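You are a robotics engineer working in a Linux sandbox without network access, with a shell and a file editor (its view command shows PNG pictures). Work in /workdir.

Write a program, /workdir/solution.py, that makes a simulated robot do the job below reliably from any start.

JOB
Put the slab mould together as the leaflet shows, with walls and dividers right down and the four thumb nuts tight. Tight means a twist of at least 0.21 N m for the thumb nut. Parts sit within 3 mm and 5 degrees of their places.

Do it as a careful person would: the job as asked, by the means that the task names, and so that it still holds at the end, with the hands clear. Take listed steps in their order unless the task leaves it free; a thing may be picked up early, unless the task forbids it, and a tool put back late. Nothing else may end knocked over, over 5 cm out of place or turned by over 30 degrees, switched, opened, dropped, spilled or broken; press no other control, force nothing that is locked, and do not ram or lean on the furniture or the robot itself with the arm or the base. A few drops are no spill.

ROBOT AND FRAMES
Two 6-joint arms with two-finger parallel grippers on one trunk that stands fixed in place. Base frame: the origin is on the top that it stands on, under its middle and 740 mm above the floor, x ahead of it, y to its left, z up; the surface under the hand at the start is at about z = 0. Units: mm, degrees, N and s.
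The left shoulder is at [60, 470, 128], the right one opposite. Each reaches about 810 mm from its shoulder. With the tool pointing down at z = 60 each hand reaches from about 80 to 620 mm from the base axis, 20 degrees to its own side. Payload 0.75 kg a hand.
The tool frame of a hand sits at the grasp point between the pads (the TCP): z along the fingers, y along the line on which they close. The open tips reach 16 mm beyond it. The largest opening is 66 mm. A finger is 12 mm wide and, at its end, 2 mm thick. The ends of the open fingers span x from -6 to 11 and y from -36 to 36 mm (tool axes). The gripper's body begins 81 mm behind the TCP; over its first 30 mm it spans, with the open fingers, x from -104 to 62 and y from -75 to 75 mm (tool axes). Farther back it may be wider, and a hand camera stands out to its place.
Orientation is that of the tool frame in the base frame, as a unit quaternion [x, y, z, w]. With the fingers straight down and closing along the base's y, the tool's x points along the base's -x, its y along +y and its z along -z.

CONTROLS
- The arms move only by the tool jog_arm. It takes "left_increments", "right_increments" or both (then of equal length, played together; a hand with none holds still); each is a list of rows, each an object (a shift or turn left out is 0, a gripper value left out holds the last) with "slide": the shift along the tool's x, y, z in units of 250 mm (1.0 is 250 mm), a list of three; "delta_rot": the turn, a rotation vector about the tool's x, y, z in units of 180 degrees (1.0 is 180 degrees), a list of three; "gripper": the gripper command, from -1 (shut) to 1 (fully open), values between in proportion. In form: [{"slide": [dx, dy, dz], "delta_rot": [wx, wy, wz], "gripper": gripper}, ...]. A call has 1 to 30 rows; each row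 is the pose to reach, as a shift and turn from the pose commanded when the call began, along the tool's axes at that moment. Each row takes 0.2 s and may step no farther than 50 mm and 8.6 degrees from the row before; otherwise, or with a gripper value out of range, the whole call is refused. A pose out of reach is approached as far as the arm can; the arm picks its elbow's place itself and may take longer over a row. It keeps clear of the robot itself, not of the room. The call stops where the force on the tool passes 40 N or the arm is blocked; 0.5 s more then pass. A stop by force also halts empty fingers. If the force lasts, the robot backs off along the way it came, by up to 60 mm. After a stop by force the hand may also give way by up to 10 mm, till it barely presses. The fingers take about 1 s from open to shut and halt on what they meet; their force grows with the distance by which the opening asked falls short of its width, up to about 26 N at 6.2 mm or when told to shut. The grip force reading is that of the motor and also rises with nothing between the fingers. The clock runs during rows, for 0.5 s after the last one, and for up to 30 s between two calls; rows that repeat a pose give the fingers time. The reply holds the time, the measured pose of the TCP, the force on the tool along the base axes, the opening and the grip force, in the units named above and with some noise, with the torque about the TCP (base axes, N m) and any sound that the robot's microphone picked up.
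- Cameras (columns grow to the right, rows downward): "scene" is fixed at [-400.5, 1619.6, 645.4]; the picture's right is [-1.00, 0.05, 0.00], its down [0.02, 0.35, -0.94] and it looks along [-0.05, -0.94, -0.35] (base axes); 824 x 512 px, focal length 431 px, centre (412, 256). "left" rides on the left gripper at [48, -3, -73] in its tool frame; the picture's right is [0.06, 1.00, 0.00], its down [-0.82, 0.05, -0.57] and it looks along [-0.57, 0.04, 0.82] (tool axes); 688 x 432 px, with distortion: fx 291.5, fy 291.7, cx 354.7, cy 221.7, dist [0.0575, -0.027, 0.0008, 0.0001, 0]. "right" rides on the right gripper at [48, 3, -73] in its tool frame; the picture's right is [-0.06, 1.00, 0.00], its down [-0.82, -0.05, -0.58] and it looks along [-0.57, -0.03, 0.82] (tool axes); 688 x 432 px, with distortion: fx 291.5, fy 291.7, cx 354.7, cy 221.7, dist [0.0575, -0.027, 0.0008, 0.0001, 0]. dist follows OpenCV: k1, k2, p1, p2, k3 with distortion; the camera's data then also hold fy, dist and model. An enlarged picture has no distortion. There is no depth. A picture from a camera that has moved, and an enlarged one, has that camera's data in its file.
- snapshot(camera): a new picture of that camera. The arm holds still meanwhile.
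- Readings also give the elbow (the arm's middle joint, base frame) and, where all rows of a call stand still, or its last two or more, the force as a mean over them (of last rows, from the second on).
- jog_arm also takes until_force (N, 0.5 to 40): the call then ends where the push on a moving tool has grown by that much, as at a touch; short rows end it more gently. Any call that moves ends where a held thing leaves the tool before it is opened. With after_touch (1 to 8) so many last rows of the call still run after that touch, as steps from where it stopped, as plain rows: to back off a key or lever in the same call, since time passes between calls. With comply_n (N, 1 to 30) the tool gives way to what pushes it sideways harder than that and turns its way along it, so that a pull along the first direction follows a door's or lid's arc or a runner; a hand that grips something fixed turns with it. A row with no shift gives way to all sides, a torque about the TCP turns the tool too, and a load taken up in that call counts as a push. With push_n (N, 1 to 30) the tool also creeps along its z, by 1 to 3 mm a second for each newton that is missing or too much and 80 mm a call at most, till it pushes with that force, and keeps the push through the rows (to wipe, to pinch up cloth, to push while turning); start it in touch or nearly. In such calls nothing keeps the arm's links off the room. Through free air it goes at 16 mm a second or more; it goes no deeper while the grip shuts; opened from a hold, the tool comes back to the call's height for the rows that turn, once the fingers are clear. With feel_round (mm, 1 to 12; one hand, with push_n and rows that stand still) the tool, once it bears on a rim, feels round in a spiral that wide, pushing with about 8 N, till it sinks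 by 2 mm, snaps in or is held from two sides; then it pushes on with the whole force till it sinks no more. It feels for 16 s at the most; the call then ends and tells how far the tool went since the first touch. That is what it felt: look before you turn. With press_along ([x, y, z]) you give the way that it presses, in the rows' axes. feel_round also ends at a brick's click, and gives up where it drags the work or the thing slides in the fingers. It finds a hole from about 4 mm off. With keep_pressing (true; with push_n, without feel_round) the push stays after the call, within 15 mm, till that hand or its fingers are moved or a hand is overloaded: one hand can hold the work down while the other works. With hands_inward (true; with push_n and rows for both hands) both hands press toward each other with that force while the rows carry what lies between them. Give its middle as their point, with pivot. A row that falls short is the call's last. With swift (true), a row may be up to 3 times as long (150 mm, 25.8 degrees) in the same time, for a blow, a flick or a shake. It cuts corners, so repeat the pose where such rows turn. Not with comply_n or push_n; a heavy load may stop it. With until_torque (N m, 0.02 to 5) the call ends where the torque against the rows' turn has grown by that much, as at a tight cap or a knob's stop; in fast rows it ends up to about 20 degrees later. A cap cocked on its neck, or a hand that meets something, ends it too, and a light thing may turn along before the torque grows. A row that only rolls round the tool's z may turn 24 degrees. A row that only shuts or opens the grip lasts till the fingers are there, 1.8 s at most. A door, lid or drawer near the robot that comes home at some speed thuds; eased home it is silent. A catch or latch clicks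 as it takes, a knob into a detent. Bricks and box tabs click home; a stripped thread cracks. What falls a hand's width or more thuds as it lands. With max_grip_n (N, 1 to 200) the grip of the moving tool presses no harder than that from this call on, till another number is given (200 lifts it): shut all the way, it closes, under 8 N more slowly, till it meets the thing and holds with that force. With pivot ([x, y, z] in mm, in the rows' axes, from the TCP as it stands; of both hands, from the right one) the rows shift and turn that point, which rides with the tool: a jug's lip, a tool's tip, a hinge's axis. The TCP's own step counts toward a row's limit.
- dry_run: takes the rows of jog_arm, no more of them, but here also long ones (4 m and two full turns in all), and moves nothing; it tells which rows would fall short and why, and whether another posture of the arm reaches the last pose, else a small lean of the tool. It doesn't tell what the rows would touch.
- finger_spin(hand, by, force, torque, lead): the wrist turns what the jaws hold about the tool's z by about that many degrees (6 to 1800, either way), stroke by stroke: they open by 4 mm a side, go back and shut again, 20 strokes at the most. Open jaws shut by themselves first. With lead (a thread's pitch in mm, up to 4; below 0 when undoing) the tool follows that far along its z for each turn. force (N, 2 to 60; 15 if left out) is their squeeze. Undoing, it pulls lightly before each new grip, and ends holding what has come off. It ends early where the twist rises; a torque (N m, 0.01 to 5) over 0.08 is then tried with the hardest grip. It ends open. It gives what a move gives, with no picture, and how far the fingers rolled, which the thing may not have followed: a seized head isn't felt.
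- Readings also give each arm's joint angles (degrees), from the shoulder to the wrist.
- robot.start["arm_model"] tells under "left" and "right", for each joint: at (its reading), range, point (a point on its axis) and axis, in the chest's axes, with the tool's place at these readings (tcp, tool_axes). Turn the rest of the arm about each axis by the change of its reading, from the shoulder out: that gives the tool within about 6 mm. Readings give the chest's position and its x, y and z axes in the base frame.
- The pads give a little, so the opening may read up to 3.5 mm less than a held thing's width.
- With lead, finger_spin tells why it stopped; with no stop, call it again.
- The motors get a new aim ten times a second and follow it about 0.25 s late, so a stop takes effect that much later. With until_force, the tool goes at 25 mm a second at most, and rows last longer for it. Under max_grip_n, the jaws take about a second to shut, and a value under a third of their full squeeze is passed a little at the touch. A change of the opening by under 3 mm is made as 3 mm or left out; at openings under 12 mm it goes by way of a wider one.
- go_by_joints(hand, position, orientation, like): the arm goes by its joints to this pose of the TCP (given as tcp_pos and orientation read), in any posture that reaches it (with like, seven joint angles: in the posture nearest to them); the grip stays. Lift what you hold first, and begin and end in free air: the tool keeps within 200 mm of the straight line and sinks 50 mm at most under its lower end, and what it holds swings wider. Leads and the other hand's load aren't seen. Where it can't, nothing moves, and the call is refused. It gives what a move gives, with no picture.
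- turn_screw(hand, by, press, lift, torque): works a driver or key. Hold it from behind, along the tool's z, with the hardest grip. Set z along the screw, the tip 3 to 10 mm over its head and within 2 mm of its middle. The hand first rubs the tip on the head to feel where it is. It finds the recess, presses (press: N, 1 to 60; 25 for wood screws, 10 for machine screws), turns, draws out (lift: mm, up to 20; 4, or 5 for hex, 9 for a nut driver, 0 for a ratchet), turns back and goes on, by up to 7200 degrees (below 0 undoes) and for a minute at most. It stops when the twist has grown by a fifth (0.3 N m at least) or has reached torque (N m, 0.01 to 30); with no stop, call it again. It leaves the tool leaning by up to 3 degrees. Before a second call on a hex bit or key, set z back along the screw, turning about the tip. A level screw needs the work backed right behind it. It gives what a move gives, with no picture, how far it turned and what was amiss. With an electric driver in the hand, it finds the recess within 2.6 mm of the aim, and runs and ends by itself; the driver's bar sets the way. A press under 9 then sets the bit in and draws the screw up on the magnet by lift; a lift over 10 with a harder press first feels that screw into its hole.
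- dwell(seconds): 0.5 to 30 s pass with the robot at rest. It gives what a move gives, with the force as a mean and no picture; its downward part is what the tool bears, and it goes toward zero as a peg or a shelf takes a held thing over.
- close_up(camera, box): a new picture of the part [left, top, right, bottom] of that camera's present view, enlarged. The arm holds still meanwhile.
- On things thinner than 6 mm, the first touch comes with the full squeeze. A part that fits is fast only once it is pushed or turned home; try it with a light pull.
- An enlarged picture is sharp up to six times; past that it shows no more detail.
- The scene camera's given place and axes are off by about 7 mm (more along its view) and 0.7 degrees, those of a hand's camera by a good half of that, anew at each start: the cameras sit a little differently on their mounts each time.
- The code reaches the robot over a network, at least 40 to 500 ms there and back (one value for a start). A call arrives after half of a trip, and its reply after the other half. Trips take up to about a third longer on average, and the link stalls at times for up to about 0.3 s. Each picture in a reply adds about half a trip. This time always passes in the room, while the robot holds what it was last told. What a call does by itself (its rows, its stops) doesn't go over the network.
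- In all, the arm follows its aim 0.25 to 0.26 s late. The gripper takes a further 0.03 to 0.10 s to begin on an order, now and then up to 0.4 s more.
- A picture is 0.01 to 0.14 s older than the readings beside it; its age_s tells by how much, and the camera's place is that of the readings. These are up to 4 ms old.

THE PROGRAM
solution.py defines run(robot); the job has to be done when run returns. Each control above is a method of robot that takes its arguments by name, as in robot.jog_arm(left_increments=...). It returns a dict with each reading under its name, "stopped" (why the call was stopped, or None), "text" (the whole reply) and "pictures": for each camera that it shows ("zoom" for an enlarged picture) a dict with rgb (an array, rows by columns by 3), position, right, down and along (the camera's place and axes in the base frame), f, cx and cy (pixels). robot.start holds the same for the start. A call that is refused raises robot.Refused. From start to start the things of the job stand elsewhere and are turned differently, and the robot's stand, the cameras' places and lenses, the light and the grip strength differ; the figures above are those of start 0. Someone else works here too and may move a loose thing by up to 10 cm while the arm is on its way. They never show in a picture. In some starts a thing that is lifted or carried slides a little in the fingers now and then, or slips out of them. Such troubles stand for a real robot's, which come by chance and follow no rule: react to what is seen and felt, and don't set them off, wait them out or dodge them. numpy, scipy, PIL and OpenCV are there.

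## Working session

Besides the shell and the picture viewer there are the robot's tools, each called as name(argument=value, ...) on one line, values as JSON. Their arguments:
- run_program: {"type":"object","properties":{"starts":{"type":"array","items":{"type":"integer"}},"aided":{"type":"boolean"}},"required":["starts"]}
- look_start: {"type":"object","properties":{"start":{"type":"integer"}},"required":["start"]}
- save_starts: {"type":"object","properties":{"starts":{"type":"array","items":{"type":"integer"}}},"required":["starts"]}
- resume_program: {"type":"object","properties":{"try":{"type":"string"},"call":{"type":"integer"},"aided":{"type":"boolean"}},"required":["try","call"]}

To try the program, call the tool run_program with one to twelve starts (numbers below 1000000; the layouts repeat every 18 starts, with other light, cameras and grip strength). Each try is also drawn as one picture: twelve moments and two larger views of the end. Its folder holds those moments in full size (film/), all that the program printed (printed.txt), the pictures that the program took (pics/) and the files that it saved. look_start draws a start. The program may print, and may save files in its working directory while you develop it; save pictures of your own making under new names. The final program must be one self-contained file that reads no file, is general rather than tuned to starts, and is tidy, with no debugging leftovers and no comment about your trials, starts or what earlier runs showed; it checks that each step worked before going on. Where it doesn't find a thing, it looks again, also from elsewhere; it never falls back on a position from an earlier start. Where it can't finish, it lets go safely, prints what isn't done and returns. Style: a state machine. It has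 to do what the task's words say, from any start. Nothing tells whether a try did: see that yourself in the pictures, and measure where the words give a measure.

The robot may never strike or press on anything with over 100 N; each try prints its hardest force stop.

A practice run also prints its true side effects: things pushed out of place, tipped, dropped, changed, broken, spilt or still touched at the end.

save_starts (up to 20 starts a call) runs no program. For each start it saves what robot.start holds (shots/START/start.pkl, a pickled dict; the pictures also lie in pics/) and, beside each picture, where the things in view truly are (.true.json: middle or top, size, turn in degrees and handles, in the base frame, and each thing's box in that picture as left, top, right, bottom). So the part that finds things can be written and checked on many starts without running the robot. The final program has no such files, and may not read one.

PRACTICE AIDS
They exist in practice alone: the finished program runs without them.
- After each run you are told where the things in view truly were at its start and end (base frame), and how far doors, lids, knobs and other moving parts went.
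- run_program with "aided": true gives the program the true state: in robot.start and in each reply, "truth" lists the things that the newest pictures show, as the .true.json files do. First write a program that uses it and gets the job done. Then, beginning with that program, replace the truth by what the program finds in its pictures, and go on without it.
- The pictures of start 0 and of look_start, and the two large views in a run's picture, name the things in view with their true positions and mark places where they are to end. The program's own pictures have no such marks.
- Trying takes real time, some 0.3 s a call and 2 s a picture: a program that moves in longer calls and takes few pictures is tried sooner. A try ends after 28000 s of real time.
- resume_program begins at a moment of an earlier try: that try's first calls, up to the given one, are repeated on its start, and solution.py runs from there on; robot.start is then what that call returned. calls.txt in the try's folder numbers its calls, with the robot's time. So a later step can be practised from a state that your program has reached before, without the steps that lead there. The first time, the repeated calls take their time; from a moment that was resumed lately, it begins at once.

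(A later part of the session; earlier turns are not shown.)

run_program(starts=[5001,5003,5006,5008,5011,6002,6005,6009,1010,1016,2005,3006], aided=true)

```text
start 5001: the program ran to its end; ended at 653 s after 289 calls; force stops 0; side effects: none; picture: runs/028_start5001/film.png
truly, at the start (base frame, mm): mould base middle [254.0, 18.0, 41.0], turned -100.0 degrees; side wall middle [335.0, 357.0, 37.0], turned 179.0 degrees; end wall middle [334.0, 306.0, 37.0], turned 179.0 degrees; long divider middle [333.0, 262.0, 43.0], turned 179.0 degrees; short divider middle [332.0, 222.0, 43.0], turned 179.0 degrees; side wall middle [330.0, -312.0, 37.0], turned 0.0 degrees; end wall middle [330.0, -261.0, 37.0], turned 0.0 degrees; long divider middle [330.0, -217.0, 43.0], turned 0.0 degrees; short divider middle [330.0, -177.0, 43.0], turned 0.0 degrees; thumb nut middle [294.0, 438.0, 14.0], turned 20.0 degrees; thumb nut middle [370.0, 410.0, 21.0], turned 89.0 degrees; thumb nut middle [403.0, -403.0, 14.0], turned -99.0 degrees; plate stand middle [334.0, 313.0, 13.0], turned -91.0 degrees; plate stand middle [330.0, -268.0, 13.0], turned -90.0 degrees; slab mould leaflet middle [575.0, 69.0, 133.0], turned -92.0 degrees
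truly, at the end (base frame, mm): mould base middle [254.0, 18.0, 41.0], turned -100.0 degrees; side wall middle [328.0, 4.0, 45.0], turned 80.0 degrees; end wall middle [273.0, 120.0, 45.0], turned 170.0 degrees; long divider middle [333.0, 261.0, 43.0], turned 179.0 degrees; short divider middle [332.0, 221.0, 43.0], turned 179.0 degrees; side wall middle [180.0, 32.0, 45.0], turned -100.0 degrees; end wall middle [236.0, -83.0, 45.0], turned -11.0 degrees; long divider middle [330.0, -214.0, 43.0], turned 0.0 degrees; short divider middle [330.0, -174.0, 43.0], turned 0.0 degrees; thumb nut middle [294.0, 438.0, 14.0], turned 22.0 degrees; thumb nut middle [258.0, -351.0, 11.0], turned -75.0 degrees; thumb nut middle [370.0, 410.0, 21.0], turned 89.0 degrees; thumb nut middle [403.0, -403.0, 14.0], turned -99.0 degrees; plate stand middle [334.0, 312.0, 13.0], turned -91.0 degrees; plate stand middle [330.0, -268.0, 13.0], turned -90.0 degrees; face cloth middle [311.0, -557.0, 20.0], its own corners [[330.0, -484.0, 5.0], [255.0, -546.0, 3.0], [289.0, -701.0, 3.0], [407.0, -496.0, 5.0]], 35% lying open
Not done: 2 x long divider, 2 x short divider, 4 x thumb nut

start 5003: the program ran to its end; ended at 527 s after 271 calls; force stops 0; side effects: none; picture: runs/028_start5003/film.png
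truly, at the start (base frame, mm): mould base middle [277.0, 62.0, 41.0], turned 157.0 degrees; side wall middle [300.0, 409.0, 37.0], turned 179.0 degrees; end wall middle [299.0, 358.0, 37.0], turned 179.0 degrees; long divider middle [298.0, 314.0, 43.0], turned 179.0 degrees; short divider middle [297.0, 274.0, 43.0], turned 179.0 degrees; side wall middle [330.0, -262.0, 37.0], turned 0.0 degrees; end wall middle [330.0, -211.0, 37.0], turned 0.0 degrees; long divider middle [330.0, -167.0, 43.0], turned 0.0 degrees; short divider middle [330.0, -127.0, 43.0], turned 0.0 degrees; thumb nut middle [296.0, 464.0, 21.0], turned -114.0 degrees; thumb nut middle [293.0, -303.0, 21.0], turned -46.0 degrees; thumb nut middle [349.0, 493.0, 13.0], turned -13.0 degrees; thumb nut middle [402.0, -302.0, 11.0], turned 80.0 degrees; slab mould leaflet middle [574.0, 17.0, 133.0], turned -93.0 degrees; plate stand middle [330.0, -218.0, 13.0], turned -90.0 degrees; plate stand middle [299.0, 365.0, 13.0], turned -91.0 degrees
truly, at the end (base frame, mm): mould base middle [298.0, 40.0, 41.0], turned 164.0 degrees; side wall middle [320.0, 113.0, 45.0], turned 164.0 degrees; end wall middle [398.0, 11.0, 45.0], turned 74.0 degrees; long divider middle [305.0, 320.0, 43.0], turned 179.0 degrees; short divider middle [328.0, 278.0, 43.0], turned 179.0 degrees; side wall middle [277.0, -33.0, 45.0], turned -16.0 degrees; end wall middle [199.0, 68.0, 45.0], turned -106.0 degrees; long divider middle [330.0, -167.0, 43.0], turned 0.0 degrees; short divider middle [330.0, -127.0, 43.0], turned 0.0 degrees; thumb nut middle [290.0, 473.0, 21.0], turned -114.0 degrees; thumb nut middle [293.0, -303.0, 21.0], turned -46.0 degrees; thumb nut middle [342.0, 508.0, 14.0], turned 0.0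 degrees; thumb nut middle [402.0, -302.0, 11.0], turned 80.0 degrees; plate stand middle [291.0, 373.0, 13.0], turned -91.0 degrees; face cloth middle [311.0, -507.0, 20.0], its own corners [[331.0, -434.0, 5.0], [255.0, -496.0, 3.0], [289.0, -651.0, 3.0], [408.0, -446.0, 5.0]], 35% lying open; plate stand middle [330.0, -218.0, 13.0], turned -90.0 degrees
Not done: 2 x long divider, 2 x short divider, 4 x thumb nut

start 5006: the program ran to its end; ended at 562 s after 298 calls; force stops 0; side effects: none; picture: runs/028_start5006/film.png
truly, at the start (base frame, mm): mould base middle [248.0, -26.0, 41.0], turned -173.0 degrees; side wall middle [278.0, 330.0, 37.0], turned 169.0 degrees; end wall middle [269.0, 280.0, 37.0], turned 169.0 degrees; long divider middle [260.0, 237.0, 43.0], turned 169.0 degrees; short divider middle [253.0, 198.0, 43.0], turned 169.0 degrees; side wall middle [283.0, -325.0, 37.0], turned 0.0 degrees; end wall middle [283.0, -274.0, 37.0], turned 0.0 degrees; long divider middle [283.0, -230.0, 43.0], turned 0.0 degrees; short divider middle [283.0, -190.0, 43.0], turned 0.0 degrees; thumb nut middle [322.0, 377.0, 21.0], turned 79.0 degrees; thumb nut middle [330.0, -378.0, 21.0], turned 67.0 degrees; plate stand middle [283.0, -281.0, 13.0], turned -90.0 degrees; plate stand middle [270.0, 287.0, 13.0], turned -101.0 degrees; slab mould leaflet middle [542.0, -31.0, 133.0], turned -89.0 degrees; face cloth middle [261.0, -557.0, 20.0], its own corners [[281.0, -484.0, 5.0], [205.0, -546.0, 3.0], [239.0, -701.0, 3.0], [358.0, -496.0, 5.0]], 35% lying open
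truly, at the end (base frame, mm): mould base middle [248.0, -26.0, 41.0], turned -173.0 degrees; side wall middle [239.0, 49.0, 45.0], turned -173.0 degrees; end wall middle [421.0, 233.0, 13.0], turned 166.0 degrees; long divider middle [219.0, -4.0, 22.0], turned -170.0 degrees; short divider middle [313.0, 212.0, 21.0], turned 176.0 degrees; side wall middle [315.0, -247.0, 51.0], turned 0.0 degrees; end wall middle [284.0, -280.0, 37.0], turned 0.0 degrees; long divider middle [285.0, -233.0, 43.0], turned 0.0 degrees; short divider middle [284.0, -197.0, 43.0], turned 0.0 degrees; thumb nut middle [411.0, 314.0, 14.0], turned -113.0 degrees; thumb nut middle [251.0, -384.0, 21.0], turned 90.0 degrees; thumb nut middle [428.0, 359.0, 9.0], turned 83.0 degrees; thumb nut middle [331.0, -383.0, 21.0], turned 67.0 degrees; plate stand middle [284.0, -287.0, 13.0], turned -90.0 degrees; plate stand middle [243.0, 307.0, 13.0], turned -101.0 degrees; face cloth middle [261.0, -557.0, 20.0], its own corners [[281.0, -484.0, 5.0], [205.0, -546.0, 3.0], [239.0, -701.0, 3.0], [358.0, -496.0, 5.0]], 35% lying open
Not done: 1 x side wall, 2 x end wall, 2 x long divider, 2 x short divider, 4 x thumb nut

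start 5008: the program ran to its end; ended at 690 s after 409 calls; force stops 0; side effects: none; picture: runs/028_start5008/film.png
truly, at the start (base frame, mm): mould base middle [288.0, 29.0, 41.0], turned -165.0 degrees; side wall middle [336.0, 350.0, 37.0], turned 177.0 degrees; end wall middle [333.0, 300.0, 37.0], turned 177.0 degrees; long divider middle [331.0, 256.0, 43.0], turned 177.0 degrees; short divider middle [329.0, 216.0, 43.0], turned 177.0 degrees; side wall middle [330.0, -312.0, 37.0], turned 0.0 degrees; end wall middle [330.0, -261.0, 37.0], turned 0.0 degrees; long divider middle [330.0, -217.0, 43.0], turned 0.0 degrees; short divider middle [330.0, -177.0, 43.0], turned 0.0 degrees; thumb nut middle [315.0, 439.0, 14.0], turned 164.0 degrees; thumb nut middle [296.0, -366.0, 21.0], turned 90.0 degrees; thumb nut middle [373.0, 403.0, 21.0], turned 87.0 degrees; thumb nut middle [369.0, -382.0, 21.0], turned -172.0 degrees; plate stand middle [334.0, 306.0, 13.0], turned -93.0 degrees; plate stand middle [330.0, -268.0, 13.0], turned -90.0 degrees; slab mould leaflet middle [589.0, 32.0, 133.0], turned -90.0 degrees
truly, at the end (base frame, mm): mould base middle [258.0, 15.0, 41.0], turned -171.0 degrees; side wall middle [246.0, 90.0, 45.0], turned -171.0 degrees; end wall middle [360.0, 31.0, 49.0], turned 99.0 degrees; long divider middle [263.0, 43.0, 22.0], turned -175.0 degrees; short divider middle [282.0, 171.0, 2.0], turned 176.0 degrees; side wall middle [271.0, -60.0, 45.0], turned 9.0 degrees; end wall middle [330.0, -261.0, 37.0], turned 0.0 degrees; long divider middle [330.0, -217.0, 43.0], turned 0.0 degrees; short divider middle [330.0, -177.0, 43.0], turned 0.0 degrees; thumb nut middle [296.0, -366.0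, 21.0], turned 90.0 degrees; thumb nut middle [369.0, -382.0, 21.0], turned -172.0 degrees; plate stand middle [357.0, 317.0, 13.0], turned -93.0 degrees; plate stand middle [330.0, -268.0, 13.0], turned -90.0 degrees; face cloth middle [311.0, -557.0, 20.0], its own corners [[330.0, -484.0, 5.0], [255.0, -546.0, 3.0], [289.0, -701.0, 3.0], [407.0, -496.0, 5.0]], 35% lying open
Not done: 2 x end wall, 2 x long divider, 2 x short divider, 4 x thumb nut

start 5011: the program ran to its end; ended at 587 s after 286 calls; force stops 0; side effects: none; picture: runs/028_start5011/film.png
truly, at the start (base frame, mm): mould base middle [250.0, 19.0, 41.0], turned 16.0 degrees; side wall middle [245.0, 337.0, 37.0], turned -173.0 degrees; end wall middle [251.0, 287.0, 37.0], turned -173.0 degrees; long divider middle [256.0, 243.0, 43.0], turned -173.0 degrees; short divider middle [261.0, 203.0, 43.0], turned -173.0 degrees; side wall middle [280.0, -312.0, 37.0], turned 0.0 degrees; end wall middle [280.0, -261.0, 37.0], turned 0.0 degrees; long divider middle [280.0, -217.0, 43.0], turned 0.0 degrees; short divider middle [280.0, -177.0, 43.0], turned 0.0 degrees; thumb nut middle [262.0, -371.0, 21.0], turned 66.0 degrees; thumb nut middle [312.0, 408.0, 14.0], turned -82.0 degrees; thumb nut middle [314.0, -366.0, 21.0], turned 90.0 degrees; slab mould leaflet middle [531.0, 69.0, 133.0], turned -89.0 degrees; plate stand middle [250.0, 294.0, 13.0], turned -83.0 degrees; plate stand middle [280.0, -268.0, 13.0], turned -90.0 degrees
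truly, at the end (base frame, mm): mould base middle [261.0, 10.0, 41.0], turned 10.0 degrees; side wall middle [247.0, 84.0, 45.0], turned -169.0 degrees; end wall middle [363.0, 28.0, 45.0], turned 100.0 degrees; long divider middle [256.0, 241.0, 43.0], turned -173.0 degrees; short divider middle [261.0, 203.0, 43.0], turned -173.0 degrees; side wall middle [274.0, -65.0, 45.0], turned -170.0 degrees; end wall middle [159.0, -10.0, 45.0], turned -80.0 degrees; long divider middle [280.0, -217.0, 43.0], turned 0.0 degrees; short divider middle [280.0, -177.0, 43.0], turned 0.0 degrees; thumb nut middle [244.0, 376.0, 21.0], turned -156.0 degrees; thumb nut middle [262.0, -371.0, 21.0], turned 66.0 degrees; thumb nut middle [312.0, 408.0, 14.0], turned -82.0 degrees; thumb nut middle [314.0, -366.0, 21.0], turned 90.0 degrees; plate stand middle [250.0, 294.0, 13.0], turned -83.0 degrees; plate stand middle [280.0, -268.0, 13.0], turned -90.0 degrees; face cloth middle [261.0, -557.0, 20.0], its own corners [[281.0, -484.0, 5.0], [205.0, -546.0, 3.0], [239.0, -701.0, 3.0], [358.0, -496.0, 5.0]], 35% lying open
Not done: 2 x long divider, 2 x short divider, 4 x thumb nut

start 6002: the program ran to its end; ended at 657 s after 344 calls; force stops 0; side effects: none; picture: runs/028_start6002/film.png
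truly, at the start (base frame, mm): mould base middle [276.0, 23.0, 41.0], turned -163.0 degrees; side wall middle [317.0, 344.0, 37.0], turned 167.0 degrees; end wall middle [306.0, 294.0, 37.0], turned 167.0 degrees; long divider middle [296.0, 251.0, 43.0], turned 167.0 degrees; short divider middle [288.0, 212.0, 43.0], turned 167.0 degrees; side wall middle [330.0, -312.0, 37.0], turned 0.0 degrees; end wall middle [330.0, -261.0, 37.0], turned 0.0 degrees; long divider middle [330.0, -217.0, 43.0], turned 0.0 degrees; short divider middle [330.0, -177.0, 43.0], turned 0.0 degrees; thumb nut middle [272.0, 415.0, 21.0], turned 78.0 degrees; thumb nut middle [271.0, -358.0, 21.0], turned -145.0 degrees; thumb nut middle [372.0, 378.0, 21.0], turned -45.0 degrees; thumb nut middle [383.0, -373.0, 21.0], turned 92.0 degrees; plate stand middle [330.0, -268.0, 13.0], turned -90.0 degrees; plate stand middle [307.0, 301.0, 13.0], turned -103.0 degrees; slab mould leaflet middle [595.0, -28.0, 133.0], turned -90.0 degrees
truly, at the end (base frame, mm): mould base middle [289.0, 9.0, 41.0], turned -170.0 degrees; side wall middle [275.0, 84.0, 45.0], turned -170.0 degrees; end wall middle [390.0, 26.0, 45.0], turned -80.0 degrees; long divider middle [297.0, 253.0, 43.0], turned 168.0 degrees; short divider middle [288.0, 211.0, 43.0], turned 168.0 degrees; side wall middle [301.0, -66.0, 45.0], turned 10.0 degrees; end wall middle [187.0, -8.0, 45.0], turned -80.0 degrees; long divider middle [298.0, -255.0, 25.0], turned -4.0 degrees; short divider middle [237.0, -17.0, 50.0], turned -80.0 degrees; thumb nut middle [257.0, -311.0, 14.0], turned 73.0 degrees; plate stand middle [307.0, 300.0, 13.0], turned -102.0 degrees; plate stand middle [365.0, -284.0, 13.0], turned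 -96.0 degrees; face cloth middle [311.0, -557.0, 20.0], its own corners [[330.0, -484.0, 5.0], [255.0, -546.0, 3.0], [289.0, -701.0, 3.0], [407.0, -496.0, 5.0]], 35% lying open
Not done: 1 x end wall, 2 x long divider, 2 x short divider, 4 x thumb nut

start 6005: the program ran to its end; ended at 592 s after 278 calls; force stops 0; side effects: none; picture: runs/028_start6005/film.png
truly, at the start (base frame, mm): mould base middle [226.0, -1.0, 41.0], turned 17.0 degrees; side wall middle [276.0, 351.0, 37.0], turned 172.0 degrees; end wall middle [269.0, 300.0, 37.0], turned 172.0 degrees; long divider middle [263.0, 257.0, 43.0], turned 172.0 degrees; short divider middle [258.0, 217.0, 43.0], turned 172.0 degrees; side wall middle [294.0, -316.0, 37.0], turned 10.0 degrees; end wall middle [285.0, -266.0, 37.0], turned 10.0 degrees; long divider middle [277.0, -223.0, 43.0], turned 10.0 degrees; short divider middle [270.0, -183.0, 43.0], turned 10.0 degrees; thumb nut middle [304.0, 429.0, 13.0], turned 0.0 degrees; thumb nut middle [270.0, -375.0, 21.0], turned 100.0 degrees; thumb nut middle [362.0, 404.0, 14.0], turned 82.0 degrees; thumb nut middle [337.0, -363.0, 21.0], turned 100.0 degrees; plate stand middle [286.0, -273.0, 13.0], turned -80.0 degrees; slab mould leaflet middle [546.0, 14.0, 133.0], turned -85.0 degrees; plate stand middle [270.0, 307.0, 13.0], turned -98.0 degrees
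truly, at the end (base frame, mm): mould base middle [252.0, 6.0, 41.0], turned 9.0 degrees; side wall middle [240.0, 81.0, 45.0], turned -171.0 degrees; end wall middle [257.0, 341.0, 32.0], turned -8.0 degrees; long divider middle [265.0, 252.0, 43.0], turned 172.0 degrees; short divider middle [261.0, 207.0, 43.0], turned 172.0 degrees; side wall middle [265.0, -68.0, 45.0], turned 9.0 degrees; end wall middle [285.0, -266.0, 37.0], turned 10.0 degrees; long divider middle [277.0, -223.0, 43.0], turned 10.0 degrees; short divider middle [270.0, -183.0, 43.0], turned 10.0 degrees; thumb nut middle [304.0, 428.0, 13.0], turned 0.0 degrees; thumb nut middle [270.0, -375.0, 21.0], turned 100.0 degrees; thumb nut middle [362.0, 404.0, 14.0], turned 82.0 degrees; thumb nut middle [337.0, -363.0, 21.0], turned 100.0 degrees; plate stand middle [271.0, 300.0, 13.0], turned -98.0 degrees; plate stand middle [286.0, -273.0, 13.0], turned -80.0 degrees; face cloth middle [261.0, -557.0, 20.0], its own corners [[280.0, -484.0, 5.0], [205.0, -546.0, 3.0], [239.0, -701.0, 3.0], [357.0, -496.0, 5.0]], 35% lying open
Not done: 2 x end wall, 2 x long divider, 2 x short divider, 4 x thumb nut

start 6009: the program ran to its end; ended at 696 s after 329 calls; force stops 1, the hardest at 40 N; side effects: none; picture: runs/028_start6009/film.png
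truly, at the start (base frame, mm): mould base middle [254.0, 18.0, 41.0], turned -100.0 degrees; side wall middle [335.0, 357.0, 37.0], turned 179.0 degrees; end wall middle [334.0, 306.0, 37.0], turned 179.0 degrees; long divider middle [333.0, 262.0, 43.0], turned 179.0 degrees; short divider middle [332.0, 222.0, 43.0], turned 179.0 degrees; side wall middle [330.0, -312.0, 37.0], turned 0.0 degrees; end wall middle [330.0, -261.0, 37.0], turned 0.0 degrees; long divider middle [330.0, -217.0, 43.0], turned 0.0 degrees; short divider middle [330.0, -177.0, 43.0], turned 0.0 degrees; thumb nut middle [294.0, 438.0, 14.0], turned 20.0 degrees; thumb nut middle [370.0, 410.0, 21.0], turned 89.0 degrees; thumb nut middle [403.0, -403.0, 14.0], turned -99.0 degrees; plate stand middle [330.0, -268.0, 13.0], turned -90.0 degrees; plate stand middle [334.0, 313.0, 13.0], turned -91.0 degrees; slab mould leaflet middle [575.0, 70.0, 133.0], turned -92.0 degrees
truly, at the end (base frame, mm): mould base middle [254.0, 18.0, 41.0], turned -100.0 degrees; side wall middle [328.0, 5.0, 45.0], turned 80.0 degrees; end wall middle [272.0, 120.0, 45.0], turned 170.0 degrees; long divider middle [333.0, 260.0, 43.0], turned 179.0 degrees; short divider middle [332.0, 222.0, 43.0], turned 179.0 degrees; side wall middle [179.0, 31.0, 45.0], turned -100.0 degrees; end wall middle [314.0, -213.0, 51.0], turned -1.0 degrees; long divider middle [330.0, -223.0, 43.0], turned -1.0 degrees; short divider middle [331.0, -181.0, 43.0], turned -2.0 degrees; thumb nut middle [294.0, 438.0, 14.0], turned 21.0 degrees; thumb nut middle [255.0, -349.0, 11.0], turned -70.0 degrees; thumb nut middle [370.0, 410.0, 21.0], turned 89.0 degrees; thumb nut middle [403.0, -403.0, 14.0], turned -99.0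 degrees; plate stand middle [334.0, 313.0, 13.0], turned -91.0 degrees; plate stand middle [328.0, -274.0, 13.0], turned -92.0 degrees; face cloth middle [311.0, -557.0, 20.0], its own corners [[331.0, -484.0, 5.0], [255.0, -546.0, 3.0], [289.0, -701.0, 3.0], [408.0, -496.0, 5.0]], 35% lying open
Not done: 1 x end wall, 2 x long divider, 2 x short divider, 4 x thumb nut

start 1010: the program ran to its end; ended at 737 s after 394 calls; force stops 0; side effects: none; picture: runs/028_start1010/film.png
truly, at the start (base frame, mm): mould base middle [248.0, -26.0, 41.0], turned -173.0 degrees; side wall middle [278.0, 330.0, 37.0], turned 169.0 degrees; end wall middle [269.0, 280.0, 37.0], turned 169.0 degrees; long divider middle [260.0, 237.0, 43.0], turned 169.0 degrees; short divider middle [253.0, 198.0, 43.0], turned 169.0 degrees; side wall middle [283.0, -325.0, 37.0], turned 0.0 degrees; end wall middle [283.0, -274.0, 37.0], turned 0.0 degrees; long divider middle [283.0, -230.0, 43.0], turned 0.0 degrees; short divider middle [283.0, -190.0, 43.0], turned 0.0 degrees; thumb nut middle [245.0, 405.0, 21.0], turned 45.0 degrees; thumb nut middle [322.0, 377.0, 21.0], turned 79.0 degrees; thumb nut middle [330.0, -378.0, 21.0], turned 67.0 degrees; plate stand middle [283.0, -281.0, 13.0], turned -90.0 degrees; plate stand middle [270.0, 287.0, 13.0], turned -101.0 degrees; slab mould leaflet middle [542.0, -31.0, 133.0], turned -89.0 degrees; face cloth middle [261.0, -557.0, 20.0], its own corners [[281.0, -484.0, 5.0], [205.0, -546.0, 3.0], [239.0, -701.0, 3.0], [358.0, -496.0, 5.0]], 35% lying open
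truly, at the end (base frame, mm): mould base middle [246.0, -16.0, 41.0], turned -172.0 degrees; side wall middle [236.0, 59.0, 45.0], turned -172.0 degrees; end wall middle [349.0, -2.0, 45.0], turned 98.0 degrees; long divider middle [243.0, 8.0, 51.0], turned 7.0 degrees; short divider middle [253.0, 200.0, 43.0], turned 169.0 degrees; side wall middle [256.0, -91.0, 45.0], turned 8.0 degrees; end wall middle [143.0, -29.0, 45.0], turned -83.0 degrees; long divider middle [249.0, -38.0, 51.0], turned -172.0 degrees; short divider middle [283.0, -191.0, 43.0], turned 0.0 degrees; thumb nut middle [246.0, 406.0, 21.0], turned 45.0 degrees; thumb nut middle [249.0, -380.0, 21.0], turned 90.0 degrees; thumb nut middle [321.0, 379.0, 21.0], turned 79.0 degrees; thumb nut middle [330.0, -379.0, 21.0], turned 67.0 degrees; plate stand middle [270.0, 289.0, 13.0], turned -101.0 degrees; plate stand middle [283.0, -282.0, 13.0], turned -90.0 degrees; face cloth middle [261.0, -557.0, 20.0], its own corners [[281.0, -484.0, 5.0], [205.0, -546.0, 3.0], [239.0, -701.0, 3.0], [358.0, -496.0, 5.0]], 35% lying open
Not done: 2 x short divider, 4 x thumb nut

start 1016: the program ran to its end; ended at 659 s after 402 calls; force stops 0; side effects: none; picture: runs/028_start1016/film.png
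truly, at the start (base frame, mm): mould base middle [276.0, 23.0, 41.0], turned -163.0 degrees; side wall middle [317.0, 344.0, 37.0], turned 167.0 degrees; end wall middle [306.0, 294.0, 37.0], turned 167.0 degrees; long divider middle [296.0, 251.0, 43.0], turned 167.0 degrees; short divider middle [288.0, 212.0, 43.0], turned 167.0 degrees; side wall middle [330.0, -312.0, 37.0], turned 0.0 degrees; end wall middle [330.0, -261.0, 37.0], turned 0.0 degrees; long divider middle [330.0, -217.0, 43.0], turned 0.0 degrees; short divider middle [330.0, -177.0, 43.0], turned 0.0 degrees; thumb nut middle [272.0, 415.0, 21.0], turned 78.0 degrees; thumb nut middle [271.0, -358.0, 21.0], turned -145.0 degrees; thumb nut middle [372.0, 378.0, 21.0], turned -45.0 degrees; thumb nut middle [383.0, -373.0, 21.0], turned 92.0 degrees; plate stand middle [307.0, 301.0, 13.0], turned -103.0 degrees; plate stand middle [330.0, -268.0, 13.0], turned -90.0 degrees; slab mould leaflet middle [595.0, -28.0, 133.0], turned -90.0 degrees
truly, at the end (base frame, mm): mould base middle [258.0, 25.0, 41.0], turned -168.0 degrees; side wall middle [242.0, 100.0, 45.0], turned -168.0 degrees; end wall middle [359.0, 47.0, 45.0], turned 101.0 degrees; long divider middle [252.0, 49.0, 51.0], turned 11.0 degrees; short divider middle [287.0, 212.0, 43.0], turned 167.0 degrees; side wall middle [273.0, -49.0, 45.0], turned 11.0 degrees; long divider middle [263.0, 4.0, 51.0], turned -168.0 degrees; short divider middle [322.0, -177.0, 43.0], turned 0.0 degrees; thumb nut middle [273.0, 415.0, 21.0], turned 78.0 degrees; thumb nut middle [253.0, -358.0, 14.0], turned -90.0 degrees; thumb nut middle [372.0, 379.0, 21.0], turned -45.0 degrees; thumb nut middle [432.0, -370.0, 9.0], turned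 97.0 degrees; plate stand middle [307.0, 301.0, 13.0], turned -103.0 degrees; plate stand middle [330.0, -269.0, 13.0], turned -90.0 degrees; face cloth middle [311.0, -557.0, 20.0], its own corners [[330.0, -484.0, 5.0], [255.0, -546.0, 3.0], [289.0, -701.0, 3.0], [407.0, -496.0, 5.0]], 35% lying open
Not done: 2 x short divider, 4 x thumb nut

start 2005: the program ran to its end; ended at 1155 s after 608 calls; force stops 0; side effects: none; picture: runs/028_start2005/film.png
truly, at the start (base frame, mm): mould base middle [250.0, 19.0, 41.0], turned 16.0 degrees; side wall middle [245.0, 337.0, 37.0], turned -173.0 degrees; end wall middle [251.0, 287.0, 37.0], turned -173.0 degrees; long divider middle [256.0, 243.0, 43.0], turned -173.0 degrees; short divider middle [261.0, 203.0, 43.0], turned -173.0 degrees; side wall middle [280.0, -312.0, 37.0], turned 0.0 degrees; end wall middle [280.0, -261.0, 37.0], turned 0.0 degrees; long divider middle [280.0, -217.0, 43.0], turned 0.0 degrees; short divider middle [280.0, -177.0, 43.0], turned 0.0 degrees; thumb nut middle [244.0, 375.0, 21.0], turned -156.0 degrees; thumb nut middle [262.0, -371.0, 21.0], turned 66.0 degrees; thumb nut middle [312.0, 408.0, 14.0], turned -82.0 degrees; thumb nut middle [314.0, -366.0, 21.0], turned 90.0 degrees; plate stand middle [280.0, -268.0, 13.0], turned -90.0 degrees; slab mould leaflet middle [531.0, 69.0, 133.0], turned -89.0 degrees; plate stand middle [250.0, 294.0, 13.0], turned -83.0 degrees
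truly, at the end (base frame, mm): mould base middle [256.0, 36.0, 41.0], turned 9.0 degrees; side wall middle [245.0, 111.0, 45.0], turned -171.0 degrees; end wall middle [359.0, 50.0, 45.0], turned 99.0 degrees; long divider middle [253.0, 59.0, 51.0], turned 8.0 degrees; short divider middle [289.0, 40.0, 51.0], turned -81.0 degrees; side wall middle [268.0, -39.0, 45.0], turned 9.0 degrees; end wall middle [154.0, 21.0, 45.0], turned -81.0 degrees; long divider middle [260.0, 13.0, 51.0], turned -172.0 degrees; short divider middle [224.0, 32.0, 51.0], turned 99.0 degrees; thumb nut middle [244.0, 376.0, 21.0], turned -156.0 degrees; thumb nut middle [262.0, -371.0, 21.0], turned 66.0 degrees; thumb nut middle [312.0, 408.0, 14.0], turned -82.0 degrees; thumb nut middle [314.0, -366.0, 21.0], turned 90.0 degrees; plate stand middle [250.0, 294.0, 13.0], turned -83.0 degrees; plate stand middle [280.0, -268.0, 13.0], turned -90.0 degrees; face cloth middle [261.0, -557.0, 20.0], its own corners [[281.0, -484.0, 5.0], [205.0, -546.0, 3.0], [239.0, -701.0, 3.0], [358.0, -496.0, 5.0]], 35% lying open
Not done: 4 x thumb nut

start 3006: the program ran to its end; ended at 745 s after 409 calls; force stops 0; side effects: none; picture: runs/028_start3006/film.png
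truly, at the start (base frame, mm): mould base middle [304.0, 51.0, 41.0], turned 166.0 degrees; side wall middle [331.0, 419.0, 37.0], turned 174.0 degrees; end wall middle [326.0, 368.0, 37.0], turned 174.0 degrees; long divider middle [321.0, 324.0, 43.0], turned 174.0 degrees; short divider middle [317.0, 285.0, 43.0], turned 174.0 degrees; side wall middle [330.0, -262.0, 37.0], turned 0.0 degrees; end wall middle [330.0, -211.0, 37.0], turned 0.0 degrees; long divider middle [330.0, -167.0, 43.0], turned 0.0 degrees; short divider middle [330.0, -127.0, 43.0], turned 0.0 degrees; thumb nut middle [226.0, 464.0, 9.0], turned 49.0 degrees; thumb nut middle [296.0, -316.0, 21.0], turned 90.0 degrees; thumb nut middle [413.0, 456.0, 14.0], turned 82.0 degrees; thumb nut middle [360.0, -330.0, 21.0], turned -160.0 degrees; plate stand middle [326.0, 375.0, 13.0], turned -96.0 degrees; plate stand middle [330.0, -218.0, 13.0], turned -90.0 degrees; slab mould leaflet middle [594.0, 16.0, 133.0], turned -88.0 degrees
truly, at the end (base frame, mm): mould base middle [304.0, 51.0, 41.0], turned 166.0 degrees; side wall middle [323.0, 125.0, 45.0], turned 166.0 degrees; end wall middle [405.0, 26.0, 45.0], turned 76.0 degrees; long divider middle [310.0, 74.0, 51.0], turned -14.0 degrees; short divider middle [337.0, 43.0, 51.0], turned 76.0 degrees; side wall middle [286.0, -23.0, 45.0], turned -14.0 degrees; end wall middle [204.0, 76.0, 45.0], turned -104.0 degrees; long divider middle [300.0, 28.0, 51.0], turned 166.0 degrees; short divider middle [272.0, 59.0, 51.0], turned 76.0 degrees; thumb nut middle [226.0, 464.0, 9.0], turned 49.0 degrees; thumb nut middle [296.0, -320.0, 21.0], turned 90.0 degrees; thumb nut middle [413.0, 456.0, 14.0], turned 82.0 degrees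; thumb nut middle [360.0, -334.0, 21.0], turned -160.0 degrees; plate stand middle [326.0, 375.0, 13.0], turned -96.0 degrees; face cloth middle [311.0, -507.0, 20.0], its own corners [[331.0, -434.0, 5.0], [255.0, -496.0, 3.0], [289.0, -651.0, 3.0], [408.0, -446.0, 5.0]], 35% lying open; plate stand middle [330.0, -222.0, 13.0], turned -90.0 degrees
Not done: 4 x thumb nut
```

```bash
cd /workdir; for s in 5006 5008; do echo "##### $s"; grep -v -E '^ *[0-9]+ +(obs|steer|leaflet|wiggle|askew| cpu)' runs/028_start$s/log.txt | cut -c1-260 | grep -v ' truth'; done
```

```text
##### 5006
   0 == look_round   call 0
  52 == position_base   call 26
  52 == choose   call 26
  52 == pick_plate left side wall call 26
  61  pick 0 direct w16 op36 hand tilt 0 x-2 plate tilt 0
  66   opening 15.4 off -0.6 -0.0 -1.2 0.1 0.0 -0.3
  68 == carry left side wall call 35
  73 DROP after 181
  74 TROUBLE Slipped('injected') ['carry:2529', 'bring:2830']
  74 == find_plate left side wall call 39
  84   found side wall s0.89 305 244 51 tilt 36 | true ('304 247 50', 37)
  84   found end wall s0.77 270 278 36 tilt 1 | true ('269 281 37', 0)
  84   found long divider s0.89 265 241 47 tilt 27 | true ('260 235 43', 8)
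  84   found short divider s0.91 254 196 44 tilt 0 | true ('253 198 43', 0)
  84 == pick_plate left side wall call 45
  98  pick 1 direct w22 op42 hand tilt 21 x2 plate tilt 36
 108   opening 22.0 off -1.0 -3.0 -0.2 -0.5 -0.3 -0.1
 110 == carry left side wall call 55
 116 TROUBLE Slipped('the side wall is no longer between the fingers') ['carry:2529', 'bring:2825', 'bring:1872', '_observe:2657', 'observe:1856']
 116 == find_plate left side wall call 58
 132   found side wall s0.86 239 9 32 tilt 87 | true ('239 12 32', 90)
 132 == pick_plate left side wall call 65
 146  pick 24 flat w50 op66 hand tilt 2 x2 plate tilt 88
 151   opening 49.7 off 1.2 0.6 -1.0 0.0 -0.2 0.4
 151 == rest_plate left side wall call 74
 166 == find_plate left side wall call 82
 177   found side wall s0.95 260 326 34 tilt 90 | true ('258 328 34', 90)
 177   found end wall s0.88 421 263 24 tilt 1 | true ('419 266 25', 0)
 177   found long divider s0.54 218 21 56 tilt 16 | true ('219 -4 22', 90)
 177   found short divider s0.42 278 -26 108 tilt 6 | true ('283 -190 43', 0)
 177 == pick_plate left side wall call 88
 195  pick 19 right w37 op57 hand tilt 52 x91 plate tilt 90
 200   opening 17.8 off 1.8 -3.0 1.6 -0.6 0.7 0.9
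 200 == rest_plate left side wall call 97
 208 == find_plate left side wall call 102
 219   found side wall s0.93 263 322 51 tilt 0 | true ('261 324 51', 0)
 219   found long divider s0.49 219 -2 21 tilt 90 | true ('219 -4 22', 90)
 219   found short divider s0.41 278 -29 111 tilt 13 | true ('283 -190 43', 0)
 219 == pick_plate left side wall call 108
 231  pick 0 direct w16 op36 hand tilt 0 x2 plate tilt 0
 236   opening 15.4 off -1.1 -0.5 -2.1 0.1 -0.0 -0.0
 238 == carry left side wall call 117
 246 == insert_plate left side wall call 121
 274 == check_plate left side wall call 144
 277 == choose left side wall call 147
 277 == pick_plate right side wall call 147
 283  pick 0 direct w16 op36 hand tilt 0 x2 plate tilt 0
 288   opening 15.4 off 0.2 0.4 -0.3 0.4 -0.0 -0.4
 290 == carry right side wall call 156
 297 DROP after 127
 298 TROUBLE Slipped('injected') ['carry:2529', 'bring:2830']
 298 == find_plate right side wall call 160
 311   found side wall s0.94 314 -249 53 tilt 157 | true ('314 -246 52', 24)
 311   found end wall s0.90 283 -277 37 tilt 0 | true ('283 -274 37', 0)
 311   found long divider s0.99 220 -7 23 tilt 90 | true ('219 -4 22', 90)
 311   found short divider s0.89 283 -193 44 tilt 0 | true ('283 -190 43', 0)
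 311 == pick_plate right side wall call 166
 325  pick 0 direct w16 op36 hand tilt 23 x2 plate tilt 23
 338   opening 35.7 off 0.2 14.5 32.1 0.2 0.2 -0.1
 338 TROUBLE Lost('the side wall is not between the fingers') ['pick_plate:2514', 'pinch_plate:2779', 'pinch_plate:1760']
 338 == find_plate right side wall call 176
 351   found side wall s0.94 314 -251 52 tilt 0 | true ('313 -247 51', 0)
 351   found end wall s0.90 283 -283 37 tilt 1 | true ('283 -280 37', 0)
 351   found short divider s0.84 284 -196 44 tilt 7 | true ('283 -193 43', 8)
 351 == pick_plate right side wall call 183
 360  pick 0 direct w16 op36 hand tilt 1 x2 plate tilt 1
 373   opening 36.0 off -0.4 1.6 38.0 0.2 -0.4 0.0
 373 TROUBLE Lost('the side wall is not between the fingers') ['pick_plate:2514', 'pinch_plate:2779', 'pinch_plate:1760']
 373 == find_plate right side wall call 193
 387   found side wall s0.86 314 -251 52 tilt 0 | true ('313 -248 51', 0)
 387   found end wall s0.92 283 -284 37 tilt 1 | true ('283 -282 37', 0)
 387   found short divider s0.93 284 -201 44 tilt 0 | true ('283 -198 43', 0)
 387 == pick_plate right side wall call 200
 396  pick 0 direct w16 op36 hand tilt 0 x2 plate tilt 0
 409   opening 36.0 off -0.1 1.1 37.0 0.4 -0.4 0.2
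 409 TROUBLE Lost('the side wall is not between the fingers') ['pick_plate:2514', 'pinch_plate:2779', 'pinch_plate:1760']
 409 == find_plate right side wall call 210
 422   found side wall s0.85 314 -253 52 tilt 0 | true ('313 -249 51', 0)
 422   found end wall s0.90 283 -285 37 tilt 1 | true ('283 -282 37', 0)
 422   found short divider s0.90 284 -203 44 tilt 0 | true ('283 -199 43', 0)
 422 == pick_plate right side wall call 217
 432  pick 0 direct w16 op36 hand tilt 0 x2 plate tilt 0
 444   opening 36.4 off -0.1 0.4 37.0 0.2 -0.3 0.1
 444 TROUBLE Lost('the side wall is not between the fingers') ['pick_plate:2514', 'pinch_plate:2779', 'pinch_plate:1760']
 444 == find_plate right side wall call 227
 457   found side wall s0.91 314 -253 52 tilt 1 | true ('313 -250 51', 0)
 457   found end wall s0.92 283 -285 37 tilt 1 | true ('283 -283 37', 0)
 457   found short divider s0.86 284 -202 44 tilt 0 | true ('283 -199 43', 0)
 457 == pick_plate right side wall call 234
 467  pick 0 direct w16 op36 hand tilt 0 x2 plate tilt 0
 470  STOP right stopped in row 6 (right hand): the force on the tool changed by as much as was asked; the commanded pose now lies on the row's line, as far along as the tool got 316 -252 90 []
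 472   opening 36.0 off 2.3 2.6 35.4 1.5 -1.0 1.0
 472 TROUBLE Lost('the side wall is not between the fingers') ['pick_plate:2514', 'pinch_plate:2779', 'pinch_plate:1760']
 472 == find_plate right side wall call 243
 486   found side wall s0.90 314 -253 52 tilt 1 | true ('313 -250 51', 0)
 486   found end wall s0.91 283 -285 37 tilt 1 | true ('283 -282 37', 0)
 486   found short divider s0.87 284 -203 43 tilt 0 | true ('283 -199 43', 0)
 486 == pick_plate right side wall call 251
 495  pick 0 direct w16 op36 hand tilt 0 x2 plate tilt 0
 498  STOP right stopped in row 6 (right hand): the force on the tool changed by as much as was asked; the commanded pose now lies on the row's line, as far along as the tool got 317 -251 89 []
 501   opening 36.0 off 2.5 3.0 40.8 1.3 -1.3 0.5
 501 TROUBLE Lost('the side wall is not between the fingers') ['pick_plate:2514', 'pinch_plate:2779', 'pinch_plate:1760']
 501 == find_plate right side wall call 260
 514   found side wall s0.90 314 -253 52 tilt 0 | true ('313 -249 51', 0)
 514   found end wall s0.92 283 -285 37 tilt 1 | true ('283 -282 37', 0)
 514   found short divider s0.86 284 -202 44 tilt 0 | true ('283 -199 43', 0)
 514 == pick_plate right side wall call 267
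 521  pick 0 direct w16 op36 hand tilt 0 x2 plate tilt 0
 525  STOP right stopped in row 6 (right hand): the force on the tool changed by as much as was asked; the commanded pose now lies on the row's line, as far along as the tool got 317 -249 89 []
 527   opening 36.0 off 2.1 4.6 42.4 1.5 -1.6 0.0
 527 TROUBLE Lost('the side wall is not between the fingers') ['pick_plate:2514', 'pinch_plate:2779', 'pinch_plate:1760']
 527 == find_plate right side wall call 276
 540   found side wall s0.91 314 -252 51 tilt 0 | true ('314 -248 51', 0)
 540   found end wall s0.90 284 -284 37 tilt 1 | true ('284 -281 37', 0)
 540   found short divider s0.87 284 -201 44 tilt 0 | true ('284 -198 43', 0)
 540 == pick_plate right side wall call 283
 550  pick 0 direct w16 op36 hand tilt 0 x2 plate tilt 0
 553  STOP right stopped in row 6 (right hand): the force on the tool changed by as much as was asked; the commanded pose now lies on the row's line, as far along as the tool got 319 -250 89 []
 556   opening 36.0 off 3.1 3.5 41.9 1.6 -1.6 0.3
 556 TROUBLE Lost('the side wall is not between the fingers') ['pick_plate:2514', 'pinch_plate:2779', 'pinch_plate:1760']
 556 == give_up right side wall call 292
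 558 == finish right side wall call 294
 562 END 1 {} cpu 95
##### 5008
   0 == look_round   call 0
  52 == position_base   call 26
  74 == position_base   call 37
  74 == choose   call 37
  74 == pick_plate left side wall call 37
  79  pick 0 direct w16 op36 hand tilt 0 x-2 plate tilt 0
  84   opening 15.5 off 0.1 0.9 -1.1 0.1 0.2 0.1
  87 == carry left side wall call 46
  90 DROP after 133
  91 TROUBLE Slipped('injected') ['carry:2529', 'bring:2830']
  91 == find_plate left side wall call 50
 101   found side wall s0.93 323 271 51 tilt 148 | true ('323 271 51', 33)
 101   found end wall s0.92 333 298 37 tilt 1 | true ('333 299 37', 0)
 101   found long divider s0.91 332 258 45 tilt 19 | true ('331 252 43', 8)
 101   found short divider s0.85 330 215 44 tilt 0 | true ('329 215 43', 0)
 101 == pick_plate left side wall call 56
 123  pick 1 direct w22 op42 hand tilt 17 x3 plate tilt 32
 132   opening 20.5 off -0.2 0.1 -1.4 -0.1 0.1 -0.1
 134 == carry left side wall call 65
 141 TROUBLE Slipped('the side wall is no longer between the fingers') ['carry:2529', 'bring:2825', 'bring:1872', '_observe:2657', 'observe:1856']
 141 == find_plate left side wall call 68
 156   found side wall s0.91 245 90 46 tilt 1 | true ('246 90 45', 0)
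 156 == pick_plate left side wall call 75
 164  pick 0 direct w16 op36 hand tilt 0 x3 plate tilt 0
 169   opening 15.5 off -0.1 1.2 -1.5 -0.2 -0.0 0.1
 171 == carry left side wall call 84
 174 == insert_plate left side wall call 88
 197 == check_plate left side wall call 107
 200 == choose left side wall call 110
 200 == pick_plate right side wall call 110
 208  pick 0 direct w16 op36 hand tilt 0 x2 plate tilt 0
 212   opening 15.5 off 0.2 -0.1 -1.0 0.2 0.1 0.1
 215 == carry right side wall call 119
 221 DROP after 63
 222 TROUBLE Slipped('injected') ['carry:2529', 'bring:2830']
 222 == find_plate right side wall call 123
 234   found side wall s0.96 335 -298 51 tilt 0 | true ('334 -297 51', 0)
 234   found end wall s0.90 331 -262 36 tilt 0 | true ('330 -261 37', 0)
 234   found long divider s0.90 331 -218 42 tilt 0 | true ('330 -217 43', 0)
 234   found short divider s0.90 331 -177 42 tilt 1 | true ('330 -177 43', 0)
 234 == pick_plate right side wall call 129
 245  pick 0 direct w16 op36 hand tilt 0 x2 plate tilt 0
 250   opening 15.5 off -0.7 -0.4 -0.9 -0.1 0.1 -0.0
 252 == carry right side wall call 138
 258 == insert_plate right side wall call 141
 278  STOP right stopped in row 4 (right hand): the force on the tool changed by as much as was asked; the commanded pose now lies on the row's line, as far along as the tool got 272 -61 114 []
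 286 == check_plate right side wall call 164
 289 == choose right side wall call 167
 289 == pick_plate left end wall call 167
 295 TROUBLE Lost('the end wall is not where it was') ['pick_plate:2512', '_locate:2673', 'locate:1382']
 295 == find_plate left end wall call 169
 305   found end wall s0.93 183 313 24 tilt 1 | true ('182 314 25', 0)
 305   found long divider s0.47 270 48 45 tilt 58 | true ('261 46 22', 90)
 305   found short divider s0.48 281 203 38 tilt 8 | true ('282 171 2', 90)
 305 == pick_plate left end wall call 175
 321  pick 0 direct w12 op32 hand tilt 1 x-2 plate tilt 1
 326   opening 11.2 off 1.1 -0.6 -1.4 0.0 -0.2 0.0
 328 == carry left end wall call 185
 336 == insert_plate left end wall call 189
 381 == check_plate left end wall call 220
 395 == find_plate left end wall call 226
 410   found end wall s0.89 361 31 49 tilt 1 | true ('360 32 49', 0)
 410 == pick_plate left end wall call 233
 414  pick 0 direct w12 op32 hand tilt 1 x-2 plate tilt 1
 419   opening 11.2 off 0.6 2.7 -3.5 -0.2 0.2 0.2
 421 == carry left end wall call 242
 427 == insert_plate left end wall call 246
 480 == check_plate left end wall call 282
 493 == find_plate left end wall call 288
 508   found end wall s0.92 360 32 49 tilt 0 | true ('360 32 49', 0)
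 508 == pick_plate left end wall call 295
 514  pick 0 direct w12 op32 hand tilt 0 x-3 plate tilt 0
 519   opening 11.2 off -0.0 1.1 -4.0 0.3 0.4 0.2
 521 == carry left end wall call 304
 526 == insert_plate left end wall call 308
 576 == check_plate left end wall call 340
 589 == find_plate left end wall call 346
 604   found end wall s0.89 361 30 49 tilt 0 | true ('361 31 49', 0)
 604 == pick_plate left end wall call 353
 608  pick 0 direct w12 op32 hand tilt 0 x-2 plate tilt 0
 613   opening 11.2 off 0.7 1.2 -3.1 0.2 0.2 0.1
 615 == carry left end wall call 362
 620 == insert_plate left end wall call 366
 668 == check_plate left end wall call 398
 681 == give_up left end wall call 404
 684 == finish left end wall call 406
 690 END 2 {'wiggle': 9} cpu 70
```

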